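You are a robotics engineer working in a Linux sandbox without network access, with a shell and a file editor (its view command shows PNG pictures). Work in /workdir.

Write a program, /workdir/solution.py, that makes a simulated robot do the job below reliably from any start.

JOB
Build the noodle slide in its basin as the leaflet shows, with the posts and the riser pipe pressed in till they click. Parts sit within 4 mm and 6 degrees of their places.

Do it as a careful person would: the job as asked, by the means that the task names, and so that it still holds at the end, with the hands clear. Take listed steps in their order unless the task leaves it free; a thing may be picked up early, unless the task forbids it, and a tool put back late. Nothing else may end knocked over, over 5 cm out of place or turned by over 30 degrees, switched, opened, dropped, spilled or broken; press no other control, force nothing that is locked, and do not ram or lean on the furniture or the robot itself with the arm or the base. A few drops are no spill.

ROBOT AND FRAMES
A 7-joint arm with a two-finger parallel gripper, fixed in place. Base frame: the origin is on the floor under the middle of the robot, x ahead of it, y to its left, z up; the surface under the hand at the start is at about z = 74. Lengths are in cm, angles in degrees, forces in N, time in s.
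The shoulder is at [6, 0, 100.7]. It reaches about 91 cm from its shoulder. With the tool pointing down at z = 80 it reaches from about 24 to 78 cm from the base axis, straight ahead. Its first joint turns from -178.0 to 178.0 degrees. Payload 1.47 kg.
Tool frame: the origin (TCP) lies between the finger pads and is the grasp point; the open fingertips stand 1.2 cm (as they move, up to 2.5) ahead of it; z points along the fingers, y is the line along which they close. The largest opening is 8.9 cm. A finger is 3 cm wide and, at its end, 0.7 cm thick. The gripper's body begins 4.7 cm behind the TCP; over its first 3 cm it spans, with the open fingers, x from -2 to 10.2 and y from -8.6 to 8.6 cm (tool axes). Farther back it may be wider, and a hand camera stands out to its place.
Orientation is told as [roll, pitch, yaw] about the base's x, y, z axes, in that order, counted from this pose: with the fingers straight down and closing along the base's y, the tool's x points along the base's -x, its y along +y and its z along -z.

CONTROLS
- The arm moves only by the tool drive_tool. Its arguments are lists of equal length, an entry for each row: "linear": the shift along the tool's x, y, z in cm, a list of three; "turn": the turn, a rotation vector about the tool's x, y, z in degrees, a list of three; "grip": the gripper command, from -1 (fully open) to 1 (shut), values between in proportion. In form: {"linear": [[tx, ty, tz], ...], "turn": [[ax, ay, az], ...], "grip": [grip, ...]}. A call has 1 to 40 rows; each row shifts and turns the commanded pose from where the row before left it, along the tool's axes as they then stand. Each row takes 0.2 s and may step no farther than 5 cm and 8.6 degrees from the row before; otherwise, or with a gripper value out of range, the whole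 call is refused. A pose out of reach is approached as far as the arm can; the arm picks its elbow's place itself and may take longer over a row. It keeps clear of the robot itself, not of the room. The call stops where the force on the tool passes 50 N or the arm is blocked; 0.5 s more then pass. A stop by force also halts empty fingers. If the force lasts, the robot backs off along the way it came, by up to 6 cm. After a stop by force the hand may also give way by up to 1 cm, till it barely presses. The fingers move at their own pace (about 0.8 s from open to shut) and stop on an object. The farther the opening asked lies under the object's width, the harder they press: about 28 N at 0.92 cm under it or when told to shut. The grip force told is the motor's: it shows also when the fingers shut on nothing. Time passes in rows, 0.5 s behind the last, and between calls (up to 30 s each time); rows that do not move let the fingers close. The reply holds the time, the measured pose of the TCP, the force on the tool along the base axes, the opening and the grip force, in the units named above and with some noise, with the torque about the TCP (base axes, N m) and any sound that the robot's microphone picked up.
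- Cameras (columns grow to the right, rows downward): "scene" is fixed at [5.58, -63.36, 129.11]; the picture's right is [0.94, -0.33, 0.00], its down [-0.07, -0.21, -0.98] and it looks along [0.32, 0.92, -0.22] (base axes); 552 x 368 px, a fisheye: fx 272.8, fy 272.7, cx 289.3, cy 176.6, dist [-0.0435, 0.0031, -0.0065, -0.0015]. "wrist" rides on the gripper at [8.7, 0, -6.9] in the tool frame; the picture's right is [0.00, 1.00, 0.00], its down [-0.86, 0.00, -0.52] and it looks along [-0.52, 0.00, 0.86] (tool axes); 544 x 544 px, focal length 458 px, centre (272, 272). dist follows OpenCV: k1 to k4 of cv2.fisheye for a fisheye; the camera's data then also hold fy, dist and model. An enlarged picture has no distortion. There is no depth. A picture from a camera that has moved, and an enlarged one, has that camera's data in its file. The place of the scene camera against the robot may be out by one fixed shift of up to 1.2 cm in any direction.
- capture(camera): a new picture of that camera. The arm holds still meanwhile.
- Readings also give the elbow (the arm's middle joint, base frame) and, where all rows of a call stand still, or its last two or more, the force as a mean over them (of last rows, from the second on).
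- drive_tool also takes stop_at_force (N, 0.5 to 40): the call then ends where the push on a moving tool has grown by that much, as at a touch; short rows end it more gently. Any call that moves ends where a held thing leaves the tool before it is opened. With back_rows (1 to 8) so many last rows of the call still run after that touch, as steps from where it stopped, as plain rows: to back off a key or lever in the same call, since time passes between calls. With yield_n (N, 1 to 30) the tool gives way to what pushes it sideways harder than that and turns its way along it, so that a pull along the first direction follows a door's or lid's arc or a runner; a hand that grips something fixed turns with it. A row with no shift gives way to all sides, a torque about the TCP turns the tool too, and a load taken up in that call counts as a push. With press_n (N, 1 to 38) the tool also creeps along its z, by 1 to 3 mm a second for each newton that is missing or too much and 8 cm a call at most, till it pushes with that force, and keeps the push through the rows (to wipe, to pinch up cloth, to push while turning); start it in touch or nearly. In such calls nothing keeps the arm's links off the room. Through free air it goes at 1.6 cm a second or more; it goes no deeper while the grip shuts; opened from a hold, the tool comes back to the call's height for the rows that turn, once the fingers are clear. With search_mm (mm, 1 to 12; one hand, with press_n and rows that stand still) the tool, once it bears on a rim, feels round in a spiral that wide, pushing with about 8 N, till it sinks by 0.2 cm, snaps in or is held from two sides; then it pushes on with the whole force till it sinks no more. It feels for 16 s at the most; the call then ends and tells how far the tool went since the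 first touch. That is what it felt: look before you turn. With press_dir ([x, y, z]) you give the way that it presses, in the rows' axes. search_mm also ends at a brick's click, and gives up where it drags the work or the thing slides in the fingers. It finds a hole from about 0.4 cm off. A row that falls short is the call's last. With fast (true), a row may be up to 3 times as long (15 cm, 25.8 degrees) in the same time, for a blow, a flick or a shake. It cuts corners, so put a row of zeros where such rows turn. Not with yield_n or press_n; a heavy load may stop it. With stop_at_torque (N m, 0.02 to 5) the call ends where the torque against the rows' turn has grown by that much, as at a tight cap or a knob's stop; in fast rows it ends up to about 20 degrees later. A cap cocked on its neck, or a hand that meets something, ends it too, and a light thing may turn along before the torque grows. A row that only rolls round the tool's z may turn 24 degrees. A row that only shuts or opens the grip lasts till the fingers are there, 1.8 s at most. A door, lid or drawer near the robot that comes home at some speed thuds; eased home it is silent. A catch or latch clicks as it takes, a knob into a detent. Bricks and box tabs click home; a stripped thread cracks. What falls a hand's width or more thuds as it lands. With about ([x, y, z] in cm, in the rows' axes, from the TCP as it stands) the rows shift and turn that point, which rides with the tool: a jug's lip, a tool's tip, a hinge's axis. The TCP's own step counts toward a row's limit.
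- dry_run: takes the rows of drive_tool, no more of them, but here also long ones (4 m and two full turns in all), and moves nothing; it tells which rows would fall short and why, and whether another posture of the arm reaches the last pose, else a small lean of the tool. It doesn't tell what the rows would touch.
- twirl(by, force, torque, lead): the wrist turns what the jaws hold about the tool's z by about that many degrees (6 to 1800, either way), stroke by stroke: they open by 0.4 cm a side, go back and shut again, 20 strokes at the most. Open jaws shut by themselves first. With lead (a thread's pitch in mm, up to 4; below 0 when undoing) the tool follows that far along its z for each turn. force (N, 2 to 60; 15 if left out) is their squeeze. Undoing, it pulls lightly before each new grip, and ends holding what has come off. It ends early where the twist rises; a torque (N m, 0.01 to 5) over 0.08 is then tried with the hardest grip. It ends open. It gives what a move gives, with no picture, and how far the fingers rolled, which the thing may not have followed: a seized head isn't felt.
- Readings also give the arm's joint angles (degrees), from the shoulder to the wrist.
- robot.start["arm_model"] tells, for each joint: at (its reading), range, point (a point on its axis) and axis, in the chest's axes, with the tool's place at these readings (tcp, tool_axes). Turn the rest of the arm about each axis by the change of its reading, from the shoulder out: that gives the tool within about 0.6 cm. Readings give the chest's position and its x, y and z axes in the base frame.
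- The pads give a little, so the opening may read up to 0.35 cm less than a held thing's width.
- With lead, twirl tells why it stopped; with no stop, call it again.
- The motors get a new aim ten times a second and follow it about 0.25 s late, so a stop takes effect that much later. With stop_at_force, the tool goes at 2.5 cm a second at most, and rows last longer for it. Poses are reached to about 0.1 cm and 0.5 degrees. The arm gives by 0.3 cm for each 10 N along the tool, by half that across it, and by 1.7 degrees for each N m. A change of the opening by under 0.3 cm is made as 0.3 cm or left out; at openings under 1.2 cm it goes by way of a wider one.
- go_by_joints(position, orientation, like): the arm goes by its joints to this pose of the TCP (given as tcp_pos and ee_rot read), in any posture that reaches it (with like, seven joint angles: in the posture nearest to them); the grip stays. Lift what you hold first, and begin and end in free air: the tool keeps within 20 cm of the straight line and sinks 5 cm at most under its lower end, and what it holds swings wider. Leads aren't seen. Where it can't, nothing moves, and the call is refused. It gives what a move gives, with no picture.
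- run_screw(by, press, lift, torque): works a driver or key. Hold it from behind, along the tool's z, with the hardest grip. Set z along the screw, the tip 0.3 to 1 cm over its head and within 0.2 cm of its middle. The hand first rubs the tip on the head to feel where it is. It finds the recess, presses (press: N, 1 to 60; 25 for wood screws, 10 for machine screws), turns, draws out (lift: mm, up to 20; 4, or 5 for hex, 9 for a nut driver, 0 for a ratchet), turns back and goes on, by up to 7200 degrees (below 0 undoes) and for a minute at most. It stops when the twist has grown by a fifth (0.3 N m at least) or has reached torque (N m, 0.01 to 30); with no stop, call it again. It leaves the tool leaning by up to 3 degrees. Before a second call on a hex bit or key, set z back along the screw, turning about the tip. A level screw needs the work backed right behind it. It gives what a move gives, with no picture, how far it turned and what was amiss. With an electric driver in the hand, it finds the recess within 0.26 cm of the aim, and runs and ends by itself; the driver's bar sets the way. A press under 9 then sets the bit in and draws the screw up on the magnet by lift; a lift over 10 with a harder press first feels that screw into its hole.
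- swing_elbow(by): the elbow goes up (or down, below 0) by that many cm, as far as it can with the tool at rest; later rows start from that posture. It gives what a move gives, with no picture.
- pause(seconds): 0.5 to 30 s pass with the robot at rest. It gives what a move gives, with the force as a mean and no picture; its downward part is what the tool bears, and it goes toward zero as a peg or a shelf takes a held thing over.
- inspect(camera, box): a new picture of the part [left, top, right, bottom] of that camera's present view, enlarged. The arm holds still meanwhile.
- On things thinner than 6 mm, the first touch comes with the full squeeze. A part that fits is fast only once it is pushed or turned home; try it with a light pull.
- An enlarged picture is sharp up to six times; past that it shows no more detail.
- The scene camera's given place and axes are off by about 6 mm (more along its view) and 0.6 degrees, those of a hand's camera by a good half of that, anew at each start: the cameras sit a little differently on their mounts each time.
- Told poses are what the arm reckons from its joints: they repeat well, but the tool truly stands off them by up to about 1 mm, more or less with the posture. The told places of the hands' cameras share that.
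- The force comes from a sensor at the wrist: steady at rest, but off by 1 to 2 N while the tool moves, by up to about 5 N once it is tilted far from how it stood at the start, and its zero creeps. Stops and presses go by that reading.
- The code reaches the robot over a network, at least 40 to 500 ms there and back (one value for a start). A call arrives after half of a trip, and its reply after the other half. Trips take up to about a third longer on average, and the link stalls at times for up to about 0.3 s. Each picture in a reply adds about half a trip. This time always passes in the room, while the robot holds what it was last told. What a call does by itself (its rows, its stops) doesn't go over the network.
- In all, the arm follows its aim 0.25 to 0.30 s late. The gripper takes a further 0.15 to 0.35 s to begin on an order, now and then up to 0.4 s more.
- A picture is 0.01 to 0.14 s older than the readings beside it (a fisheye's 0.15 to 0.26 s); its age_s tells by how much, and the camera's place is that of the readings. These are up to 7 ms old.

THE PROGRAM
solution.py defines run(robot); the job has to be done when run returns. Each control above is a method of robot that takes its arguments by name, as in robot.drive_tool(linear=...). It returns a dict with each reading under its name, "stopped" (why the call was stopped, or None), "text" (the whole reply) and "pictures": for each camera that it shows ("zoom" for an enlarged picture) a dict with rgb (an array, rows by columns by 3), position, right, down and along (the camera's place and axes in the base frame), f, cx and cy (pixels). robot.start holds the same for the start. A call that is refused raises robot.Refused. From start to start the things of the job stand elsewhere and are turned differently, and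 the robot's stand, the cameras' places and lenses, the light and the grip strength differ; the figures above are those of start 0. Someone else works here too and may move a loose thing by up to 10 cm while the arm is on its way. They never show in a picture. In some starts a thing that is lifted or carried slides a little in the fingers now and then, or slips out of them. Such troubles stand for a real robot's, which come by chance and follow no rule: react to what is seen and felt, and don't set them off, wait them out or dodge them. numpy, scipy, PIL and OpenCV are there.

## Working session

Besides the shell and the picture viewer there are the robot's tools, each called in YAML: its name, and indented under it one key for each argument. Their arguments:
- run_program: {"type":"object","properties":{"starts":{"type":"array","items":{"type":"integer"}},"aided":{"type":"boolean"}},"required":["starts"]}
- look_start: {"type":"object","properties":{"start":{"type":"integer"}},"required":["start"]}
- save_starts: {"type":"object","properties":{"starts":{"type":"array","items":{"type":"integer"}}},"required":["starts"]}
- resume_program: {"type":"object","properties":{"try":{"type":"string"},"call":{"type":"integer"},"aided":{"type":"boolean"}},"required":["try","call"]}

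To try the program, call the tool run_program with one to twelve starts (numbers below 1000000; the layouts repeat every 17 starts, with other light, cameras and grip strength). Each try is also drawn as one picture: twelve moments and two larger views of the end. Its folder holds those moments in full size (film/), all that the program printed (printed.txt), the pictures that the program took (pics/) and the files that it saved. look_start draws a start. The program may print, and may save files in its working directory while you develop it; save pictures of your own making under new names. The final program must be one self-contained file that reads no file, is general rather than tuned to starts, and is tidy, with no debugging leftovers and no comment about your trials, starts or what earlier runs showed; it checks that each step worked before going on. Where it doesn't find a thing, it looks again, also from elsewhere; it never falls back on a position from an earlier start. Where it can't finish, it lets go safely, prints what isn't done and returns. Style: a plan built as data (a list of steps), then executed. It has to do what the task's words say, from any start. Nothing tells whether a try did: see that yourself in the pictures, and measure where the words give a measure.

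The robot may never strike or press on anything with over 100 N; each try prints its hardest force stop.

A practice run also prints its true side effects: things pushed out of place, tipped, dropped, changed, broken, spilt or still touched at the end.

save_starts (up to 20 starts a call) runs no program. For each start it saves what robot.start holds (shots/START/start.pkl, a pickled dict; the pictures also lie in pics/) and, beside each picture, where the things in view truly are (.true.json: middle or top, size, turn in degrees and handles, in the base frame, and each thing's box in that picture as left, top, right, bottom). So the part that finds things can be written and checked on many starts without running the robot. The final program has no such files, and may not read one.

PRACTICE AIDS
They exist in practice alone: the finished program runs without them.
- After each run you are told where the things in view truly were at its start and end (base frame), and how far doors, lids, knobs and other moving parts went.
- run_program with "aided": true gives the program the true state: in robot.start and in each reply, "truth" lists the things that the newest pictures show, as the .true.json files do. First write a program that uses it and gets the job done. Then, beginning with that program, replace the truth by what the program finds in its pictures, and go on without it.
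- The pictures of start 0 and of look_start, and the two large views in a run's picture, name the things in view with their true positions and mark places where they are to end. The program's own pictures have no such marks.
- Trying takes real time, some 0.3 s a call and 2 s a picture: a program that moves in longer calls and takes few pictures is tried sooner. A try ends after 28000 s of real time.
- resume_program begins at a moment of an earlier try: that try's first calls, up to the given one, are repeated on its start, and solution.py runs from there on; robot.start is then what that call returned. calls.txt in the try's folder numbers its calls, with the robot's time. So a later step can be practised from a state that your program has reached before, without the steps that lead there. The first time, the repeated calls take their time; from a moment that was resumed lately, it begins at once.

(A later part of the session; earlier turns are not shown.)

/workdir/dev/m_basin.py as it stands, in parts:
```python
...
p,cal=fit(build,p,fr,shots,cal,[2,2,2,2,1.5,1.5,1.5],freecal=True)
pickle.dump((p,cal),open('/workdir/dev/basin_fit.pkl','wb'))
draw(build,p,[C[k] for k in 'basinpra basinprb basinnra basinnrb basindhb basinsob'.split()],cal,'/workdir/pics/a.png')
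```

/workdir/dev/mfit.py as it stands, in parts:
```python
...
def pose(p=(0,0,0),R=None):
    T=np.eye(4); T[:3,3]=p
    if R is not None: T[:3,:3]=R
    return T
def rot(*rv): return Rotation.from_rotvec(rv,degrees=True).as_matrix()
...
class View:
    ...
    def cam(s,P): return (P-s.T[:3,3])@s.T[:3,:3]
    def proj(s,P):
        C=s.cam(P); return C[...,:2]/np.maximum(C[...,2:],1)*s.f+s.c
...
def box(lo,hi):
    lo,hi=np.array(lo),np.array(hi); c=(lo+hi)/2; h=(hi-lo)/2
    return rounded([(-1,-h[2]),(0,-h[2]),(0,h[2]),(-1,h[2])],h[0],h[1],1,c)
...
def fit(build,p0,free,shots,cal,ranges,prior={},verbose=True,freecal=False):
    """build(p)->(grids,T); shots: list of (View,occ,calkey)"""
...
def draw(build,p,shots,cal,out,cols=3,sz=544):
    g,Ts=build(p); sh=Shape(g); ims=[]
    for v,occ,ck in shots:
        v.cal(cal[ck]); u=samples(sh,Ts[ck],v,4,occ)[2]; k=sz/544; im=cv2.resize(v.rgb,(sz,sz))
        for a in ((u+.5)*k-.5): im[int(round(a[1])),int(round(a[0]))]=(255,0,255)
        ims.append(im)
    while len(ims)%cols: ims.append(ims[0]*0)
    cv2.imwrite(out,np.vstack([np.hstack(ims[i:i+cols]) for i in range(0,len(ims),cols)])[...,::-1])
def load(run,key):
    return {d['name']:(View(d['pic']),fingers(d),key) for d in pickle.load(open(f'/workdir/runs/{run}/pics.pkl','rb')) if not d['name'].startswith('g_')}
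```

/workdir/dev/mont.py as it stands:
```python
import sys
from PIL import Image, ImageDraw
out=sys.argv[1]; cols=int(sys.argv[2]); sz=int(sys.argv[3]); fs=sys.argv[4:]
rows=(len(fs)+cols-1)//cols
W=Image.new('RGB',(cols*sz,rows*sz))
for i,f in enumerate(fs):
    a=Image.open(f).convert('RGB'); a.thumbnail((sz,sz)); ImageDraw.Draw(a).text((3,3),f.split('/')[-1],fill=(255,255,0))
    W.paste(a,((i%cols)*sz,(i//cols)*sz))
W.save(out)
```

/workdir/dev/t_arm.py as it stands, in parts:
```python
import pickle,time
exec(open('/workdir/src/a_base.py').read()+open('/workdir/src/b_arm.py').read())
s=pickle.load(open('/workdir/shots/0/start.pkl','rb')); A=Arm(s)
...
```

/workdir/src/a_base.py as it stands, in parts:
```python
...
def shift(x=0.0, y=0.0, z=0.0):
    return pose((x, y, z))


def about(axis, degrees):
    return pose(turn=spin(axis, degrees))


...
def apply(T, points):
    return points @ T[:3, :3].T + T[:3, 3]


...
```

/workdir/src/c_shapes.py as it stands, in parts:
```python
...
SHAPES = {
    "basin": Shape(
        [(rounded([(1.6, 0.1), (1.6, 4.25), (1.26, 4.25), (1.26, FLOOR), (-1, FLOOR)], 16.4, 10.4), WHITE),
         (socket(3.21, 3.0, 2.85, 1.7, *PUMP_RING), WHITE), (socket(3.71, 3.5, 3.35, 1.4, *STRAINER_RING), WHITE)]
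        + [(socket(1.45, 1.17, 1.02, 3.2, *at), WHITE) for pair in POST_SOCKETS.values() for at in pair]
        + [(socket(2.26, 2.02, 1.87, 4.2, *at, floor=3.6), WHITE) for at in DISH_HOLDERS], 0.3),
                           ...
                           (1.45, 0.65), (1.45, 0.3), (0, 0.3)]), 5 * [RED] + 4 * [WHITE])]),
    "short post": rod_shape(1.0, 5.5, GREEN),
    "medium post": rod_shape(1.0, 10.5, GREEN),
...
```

View /workdir/pics/a.png

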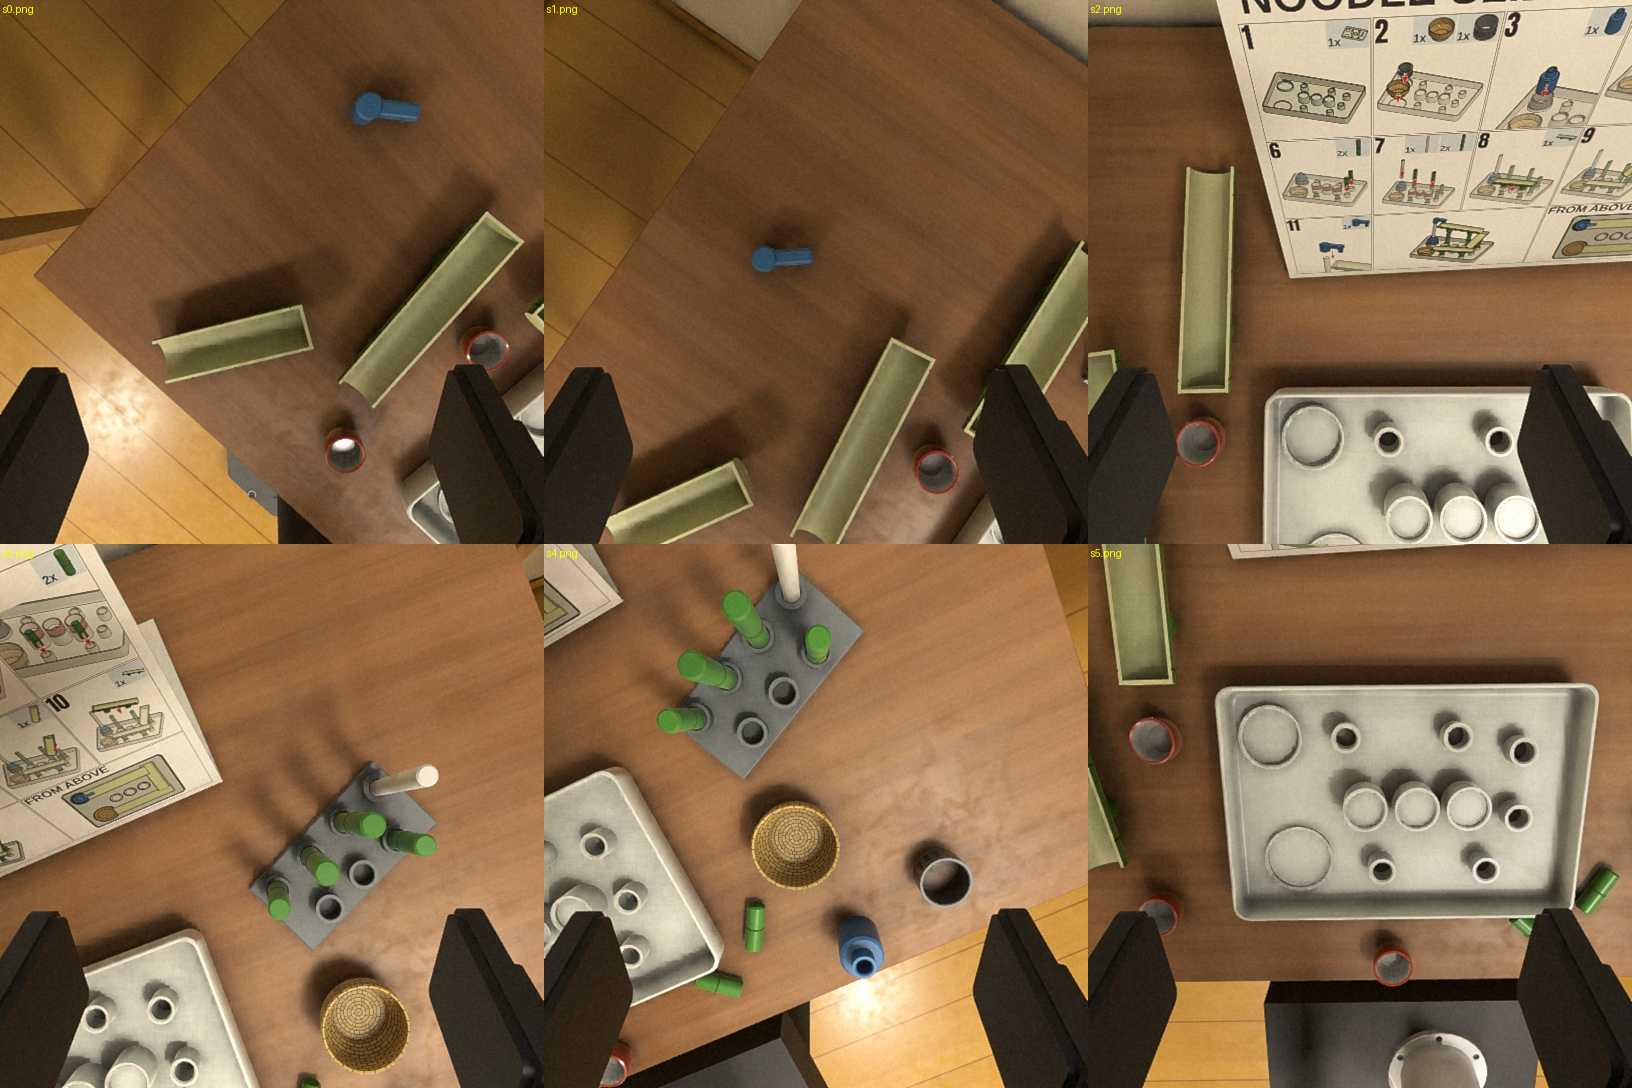

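```bash
cd /workdir && cat > dev/data.py <<'E'
import pickle,glob,json
NAMES={'noodle basin':'basin','noodle strainer':'strainer','pump screen':'screen','water pump':'pump','relish dish':'dish','pump spout':'spout','riser pipe':'riser'}
def truth_pose(o):
    k=NAMES.get(o['name'],o['name'])
    if k not in SHAPES or k in('rack','leaflet'): return None
    c=o['centre']; 
    if o['tilt']>20:
        if 'post' not in k: return None
        return k,shift(*c)@about(Z,o['yaw']+90)@about(Y,90)@shift(*-SHAPES[k].middle)
    return k,shift(c[0],c[1],o['foot_top_z'][0])@about(Z,o['yaw'])@shift(-1.85 if k=='spout' else 0)
def survey(run):
    P=pickle.load(open(f'/workdir/runs/{run}/pics.pkl','rb')); T={}
    for d in P:
        for o in d['truth'] or []: T[(o['name'],round(o['centre'][0]/1.),round(o['centre'][1]/1.))]=o
    return P,list(T.values())
RUNS=[f'009_start{s}' for s in (0,18,36,54,4,22,40,58,8,26,10,28)]
E
cat > dev/t_col.py <<'E'
import sys; sys.path.insert(0,'/workdir/dev')
import mfit
exec(open('/workdir/src/a_base.py').read()+open('/workdir/src/c_shapes.py').read()+open('/workdir/dev/data.py').read())
out=[]
for ri,run in enumerate(RUNS):
    P,T=survey(run); th=[t for t in map(truth_pose,T) if t]
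    if ri==1: print(set(o['name'] for o in T)); print([ (o['yaw'],o['centre']) for o in T if o['name']=='short post'])
    for vi,d in enumerate(P):
        v=mfit.View(d['pic']); lab=np.full((544,544),-1); dep=np.full((544,544),1e3); kid=lab.copy()
        for k,Tp in th:
            s=SHAPES[k]; V=apply(Tp,s.corners); C=v.cam(V); U=v.proj(V)
            if C[:,2].min()<5: continue
            fr=((s.normals@Tp[:3,:3].T)*(v.T[:3,3]-V[s.faces[:,0]])).sum(1)>0
            for i in sorted(np.flatnonzero(fr),key=lambda i:-C[s.faces[i],2].mean()):
                pts=(U[s.faces[i]]*8).round().astype('i4'); 
                tmp=int(s.colours[i])+10*list(SHAPES).index(k)
                cv2.fillConvexPoly(dep,pts,tmp,shift=3)
        L=dep.astype('f4'); k=np.ones((9,9),'u1'); pure=cv2.erode(L,k)==cv2.dilate(L,k)
        pure[350:,:130]=0; pure[350:,414:]=0
        im=cv2.GaussianBlur(v.rgb,(0,0),.8)
        yy,xx=np.mgrid[:544,:544]; ray=np.stack([(xx-271.5)/v.f,(yy-271.5)/v.f,1+0*xx],-1)@v.T[:3,:3].T; G=v.T[:3,3]+ray*((74-v.T[2,3])/ray[...,2])[...,None]
        tab=(G[...,0]>28)&(G[...,0]<60)&(G[...,1]>-48)&(G[...,1]<72)&~((G[...,0]>42)&(G[...,1]<5))
        for l in np.unique(L[pure]):
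            m=pure&(L==l)&(tab if l==1000 else True); px=im[m]
            if len(px)>5: px=px[np.random.choice(len(px),min(len(px),1500 if l==1000 else 300))]; out.append(np.c_[np.tile([ri,vi,l],(len(px),1)),px])
out=np.concatenate(out); np.save('/workdir/dev/col.npy',out)
for l in np.unique(out[:,2]):
    print(list(SHAPES)[int(l)//10] if l<1000 else 'table',l%10)
    o=out[out[:,2]==l]; F=np.log(o[:,3:]+4); u,w=F[:,0]-F[:,1],F[:,2]-F[:,1]
    print('  u',np.percentile(u,[2,10,50,90,98]).round(2),'v',np.percentile(w,[2,10,50,90,98]).round(2),'G',np.percentile(o[:,4],[2,10,50,90,98]))
    if l in(7,1000): print('  ',[(round(float(np.median(u[o[:,0]==r])),2),round(float(np.median(w[o[:,0]==r])),2)) for r in range(12)])
E
python dev/t_col.py
```

```text
{'long chute', 'tall post', 'noodle strainer', 'pump screen', 'relish dish', 'short chute', 'noodle basin', 'short post', 'medium post', 'water pump', 'pump spout'}
[(54.0, [31.2, -17.1, 75.0]), (-38.0, [26.6, -10.0, 75.0])]
basin 7.0
  u [-0.06 -0.04  0.03  0.1   0.19] v [-0.34 -0.16 -0.08 -0.01  0.02] G [ 50.  86. 154. 200. 223.]
   [(-0.04, -0.08), (0.04, -0.13), (-0.03, -0.02), (0.05, -0.15), (-0.01, -0.03), (0.04, -0.08), (0.04, -0.09), (0.1, -0.1), (-0.04, -0.04), (-0.01, 0.01), (0.06, -0.09), (0.03, -0.07)]
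strainer 5.0
  u [0.12 0.14 0.21 0.3  0.35] v [-0.81 -0.66 -0.47 -0.35 -0.3 ] G [ 48.  61. 105. 141. 160.]
screen 6.0
  u [-0.05  0.    0.12  0.27  0.36] v [-0.36 -0.26 -0.08  0.04  0.11] G [ 19.  27.  47. 106. 143.]
pump 3.0
  u [-0.76 -0.54 -0.35 -0.13  0.12] v [-0.03  0.15  0.27  0.41  0.51] G [ 23.   37.8  66.  130.2 173. ]
dish 4.0
  u [-0.01  0.4   0.8   1.01  1.12] v [-0.85 -0.73 -0.55 -0.17  0.02] G [ 16.   20.   30.   65.  153.5]
dish 7.0
  u [-0.03 -0.01  0.06  0.13  0.32] v [-0.26 -0.2  -0.11 -0.02  0.03] G [ 37.  45.  66. 100. 142.]
short post 1.0
  u [-0.54 -0.49 -0.37  0.29  0.37] v [-0.94 -0.85 -0.66 -0.33 -0.18] G [ 43.  70. 112. 157. 188.]
medium post 1.0
  u [-0.55 -0.48 -0.34 -0.09  0.07] v [-1.   -0.92 -0.72 -0.22  0.  ] G [ 39.  53.  80. 139. 168.]
tall post 1.0
  u [-0.55 -0.51 -0.39 -0.19 -0.03] v [-0.99 -0.91 -0.74 -0.44  0.  ] G [ 38.  56.  83. 133. 153.]
riser 7.0
  u [-0.22  0.06  0.11  0.19  0.2 ] v [-0.6  -0.22 -0.13 -0.08 -0.07] G [ 73. 108. 157. 207. 237.]
long chute 1.0
  u [-0.52 -0.43 -0.19  0.05  0.29] v [-1.34 -1.17 -0.92 -0.33 -0.24] G [ 16.  27.  46. 133. 172.]
long chute 2.0
  u [-0.05 -0.03  0.04  0.08  0.12] v [-0.56 -0.47 -0.35 -0.25 -0.21] G [ 70.  86. 118. 157. 183.]
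short chute 1.0
  u [0.05 0.05 0.07 0.07 0.08] v [-0.43 -0.43 -0.42 -0.41 -0.41] G [84. 84. 85. 86. 87.]
short chute 2.0
  u [-0.04 -0.02  0.05  0.1   0.13] v [-0.62 -0.52 -0.37 -0.3  -0.23] G [ 49.  74. 102. 137. 158.]
spout 3.0
  u [-0.61 -0.56 -0.46 -0.27  0.1 ] v [-0.02  0.21  0.31  0.37  0.4 ] G [ 33.  49.  81. 102. 113.]
table 0.0
  u [0.15 0.21 0.3  0.39 0.43] v [-0.62 -0.51 -0.35 -0.21 -0.15] G [ 29.  44.  82. 137. 157.]
   [(0.28, -0.39), (0.37, -0.48), (0.25, -0.28), (0.34, -0.43), (0.27, -0.27), (0.34, -0.36), (0.35, -0.39), (0.39, -0.38), (0.25, -0.33), (0.26, -0.24), (0.36, -0.39), (0.3, -0.3)]
```

```bash
cd /workdir && cat > dev/t_col2.py <<'E'
import numpy as np, cv2
o=np.load('/workdir/dev/col.npy'); F=np.log(o[:,3:]+4); f=np.c_[F[:,0]-F[:,1],F[:,2]-F[:,1]]
for r in range(12):
    m=o[:,0]==r; f[m]-=np.median(f[m&(o[:,2]==7)],0)
    print(r,np.median(f[m&(o[:,2]==1000)],0).round(2),[np.median(f[m&(o[:,2]==1000)&(o[:,1]==v)],0).round(2).tolist() for v in range(6)])
cls={0:(120,70,40),1:(0,200,0),2:(200,255,120),3:(60,100,255),4:(255,0,0),5:(255,200,0),6:(0,255,255),7:(255,255,255)}
im=np.zeros((900,1800,3),'u1'); c=(o[:,2]%10).astype(int)
for k in (0,7,2,1,3,4,5,6):
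    i=np.flatnonzero(c==k); i=np.random.choice(i,min(len(i),5000))
    x=np.clip((f[i,0]*400+380).astype(int),0,899); y=np.clip((-f[i,1]*400+300).astype(int),0,899); im[y,x]=cls[k]
    x=np.clip((f[i,0]*1200+300).astype(int),0,899); y=np.clip((-f[i,1]*1200+200).astype(int),0,899); im[y,x+900]=cls[k]
for g in np.arange(-1,1.3,.1):
    x=int(g*1200+300); y=int(-g*1200+200)
    if 0<x<900: cv2.putText(im,f'{g:.1f}',(900+x-10,890),0,.4,(255,255,255))
    if 0<y<900: cv2.putText(im,f'{g:.1f}',(905,y),0,.4,(255,255,255))
    cv2.putText(im,f'{g:.1f}',(int(g*400+370),890),0,.35,(255,255,255)); cv2.putText(im,f'{g:.1f}',(2,int(-g*400+300)),0,.35,(255,255,255))
cv2.imwrite('/workdir/pics/a.png',im[...,::-1])
E
python dev/t_col2.py
```

```text
0 [ 0.32 -0.31] [[0.33, -0.36], [0.33, -0.35], [0.33, -0.33], [0.22, -0.18], [0.23, -0.2], [0.35, -0.36]]
1 [ 0.32 -0.34] [[0.34, -0.39], [0.34, -0.37], [0.32, -0.34], [0.23, -0.18], [0.22, -0.17], [0.34, -0.38]]
2 [ 0.27 -0.27] [[0.33, -0.34], [0.34, -0.36], [0.27, -0.28], [0.24, -0.23], [0.25, -0.24], [0.25, -0.24]]
3 [ 0.29 -0.28] [[0.24, -0.21], [0.24, -0.19], [0.32, -0.4], [0.34, -0.39], [0.34, -0.38], [0.31, -0.32]]
4 [ 0.28 -0.24] [[0.25, -0.25], [0.23, -0.19], [0.24, -0.17], [0.31, -0.3], [0.32, -0.31], [0.27, -0.24]]
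5 [ 0.3  -0.29] [[0.24, -0.19], [0.27, -0.22], [0.32, -0.34], [0.34, -0.37], [0.33, -0.35], [0.3, -0.3]]
6 [ 0.31 -0.3 ] [[0.33, -0.35], [0.31, -0.32], [0.34, -0.39], [0.21, -0.16], [0.22, -0.17], [0.3, -0.27]]
7 [ 0.3  -0.28] [[0.33, -0.35], [0.33, -0.37], [0.31, -0.35], [0.25, -0.21], [0.26, -0.23], [0.28, -0.24]]
8 [ 0.29 -0.29] [[0.33, -0.35], [0.33, -0.35], [0.29, -0.29], [0.23, -0.19], [0.23, -0.2], [0.3, -0.32]]
9 [ 0.28 -0.25] [[0.23, -0.2], [0.23, -0.19], [0.28, -0.33], [0.33, -0.34], [0.34, -0.34], [0.26, -0.22]]
10 [ 0.31 -0.31] [[0.33, -0.34], [0.33, -0.35], [0.32, -0.33], [0.22, -0.19], [0.23, -0.2], [0.33, -0.35]]
11 [ 0.27 -0.23] [[0.25, -0.22], [0.24, -0.2], [0.18, -0.12], [0.32, -0.34], [0.33, -0.34], [0.25, -0.2]]
```

View /workdir/pics/a.png

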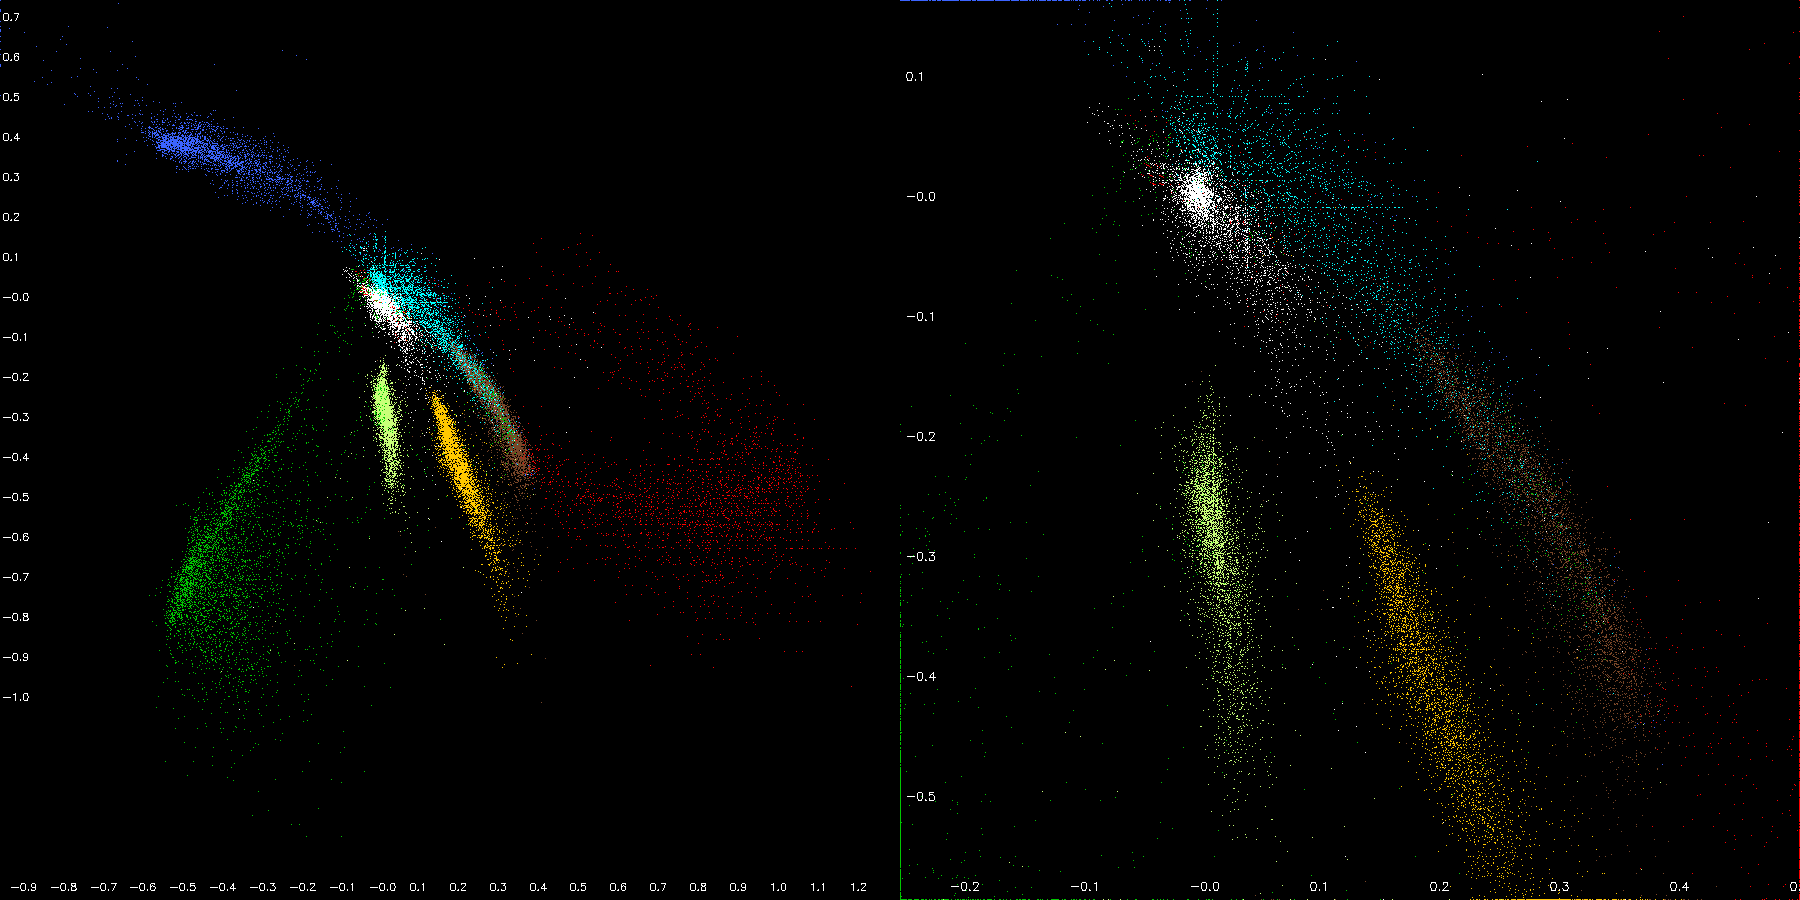

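```bash
cd /workdir/dev && cat > m_leaf.py <<'E'
from mfit import *
A=load('009_start18',1)
def ray(v,u): d=v.T[:3,:3]@np.r_[(np.array(u)-v.c)/v.f,1]; return v.T[:3,3],d
def at(v,u,z): o,d=ray(v,u); return o+d*(z-o[2])/d[2]
s2,s3,s4,s5=[A[k][0] for k in ('s2','s3','s4','s5')]
def tri(obs):
    M=np.zeros((3,3));b=np.zeros(3)
    for v,u in obs:
        o,d=ray(v,u); d/=np.linalg.norm(d); P=np.eye(3)-np.outer(d,d); M+=P; b+=P@o
    return np.linalg.solve(M,b)
print(tri([(s2,(201,275)),(s5,(143,12))]),tri([(s3,(221,238)),(s4,(78,57))]),at(s3,(154,76),74.5))
def build(p):
    g=[apply(pose((0,0,p['z']),rot(0,p['lean'],0)),box([0,-p['w'],0],[.3,p['w'],p['L']]))]
    return g,{1:pose((p['x'],p['y'],74),rot(0,0,p['a']))}
l=tri([(s2,(201,275)),(s5,(143,12))]); r=tri([(s3,(221,238)),(s4,(78,57))]); c=(l+r)/2
sh=[A[k] for k in ('s2','s3','s4','s5')]
for lean in (20,25,30,35,40):
    p=dict(x=c[0],y=c[1],a=np.degrees(np.arctan2(*(l-r)[[1,0]]))-90,z=c[2]-74,w=np.linalg.norm(l-r)/2,lean=lean,L=30)
    p,cal=fit(build,p,['x','y','a','w','lean','z'],sh,{1:np.zeros(6)},[14,10,8,6,4,3,2])
    if lean==30: draw(build,p,sh,cal,'/workdir/pics/a.png',2)
E
python m_leaf.py; python mont.py ../pics/b.png 2 800 ../shots/{1,3,8,5}/pics/*scene.png
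```

```text
[65.40194475 21.72681845 75.03420859] [ 67.30748902 -20.21549207  75.03863067] [ 86.3654562  -19.44427772  74.5       ]
n 494 med 0.453 {'x': 66.235, 'y': 0.313, 'a': 2.988, 'w': 20.943, 'lean': 20.328, 'z': 1.062} 
n 425 med 0.359 {'x': 66.216, 'y': 0.545, 'a': 2.971, 'w': 20.95, 'lean': 29.21, 'z': 1.101} 
n 424 med 0.258 {'x': 66.213, 'y': 0.626, 'a': 2.986, 'w': 20.997, 'lean': 31.138, 'z': 1.099} 
n 423 med 0.291 {'x': 66.214, 'y': 0.676, 'a': 3.017, 'w': 21.021, 'lean': 32.224, 'z': 1.079} 
n 420 med 0.486 {'x': 66.224, 'y': 0.88, 'a': 3.056, 'w': 21.062, 'lean': 37.889, 'z': 0.989} 
```

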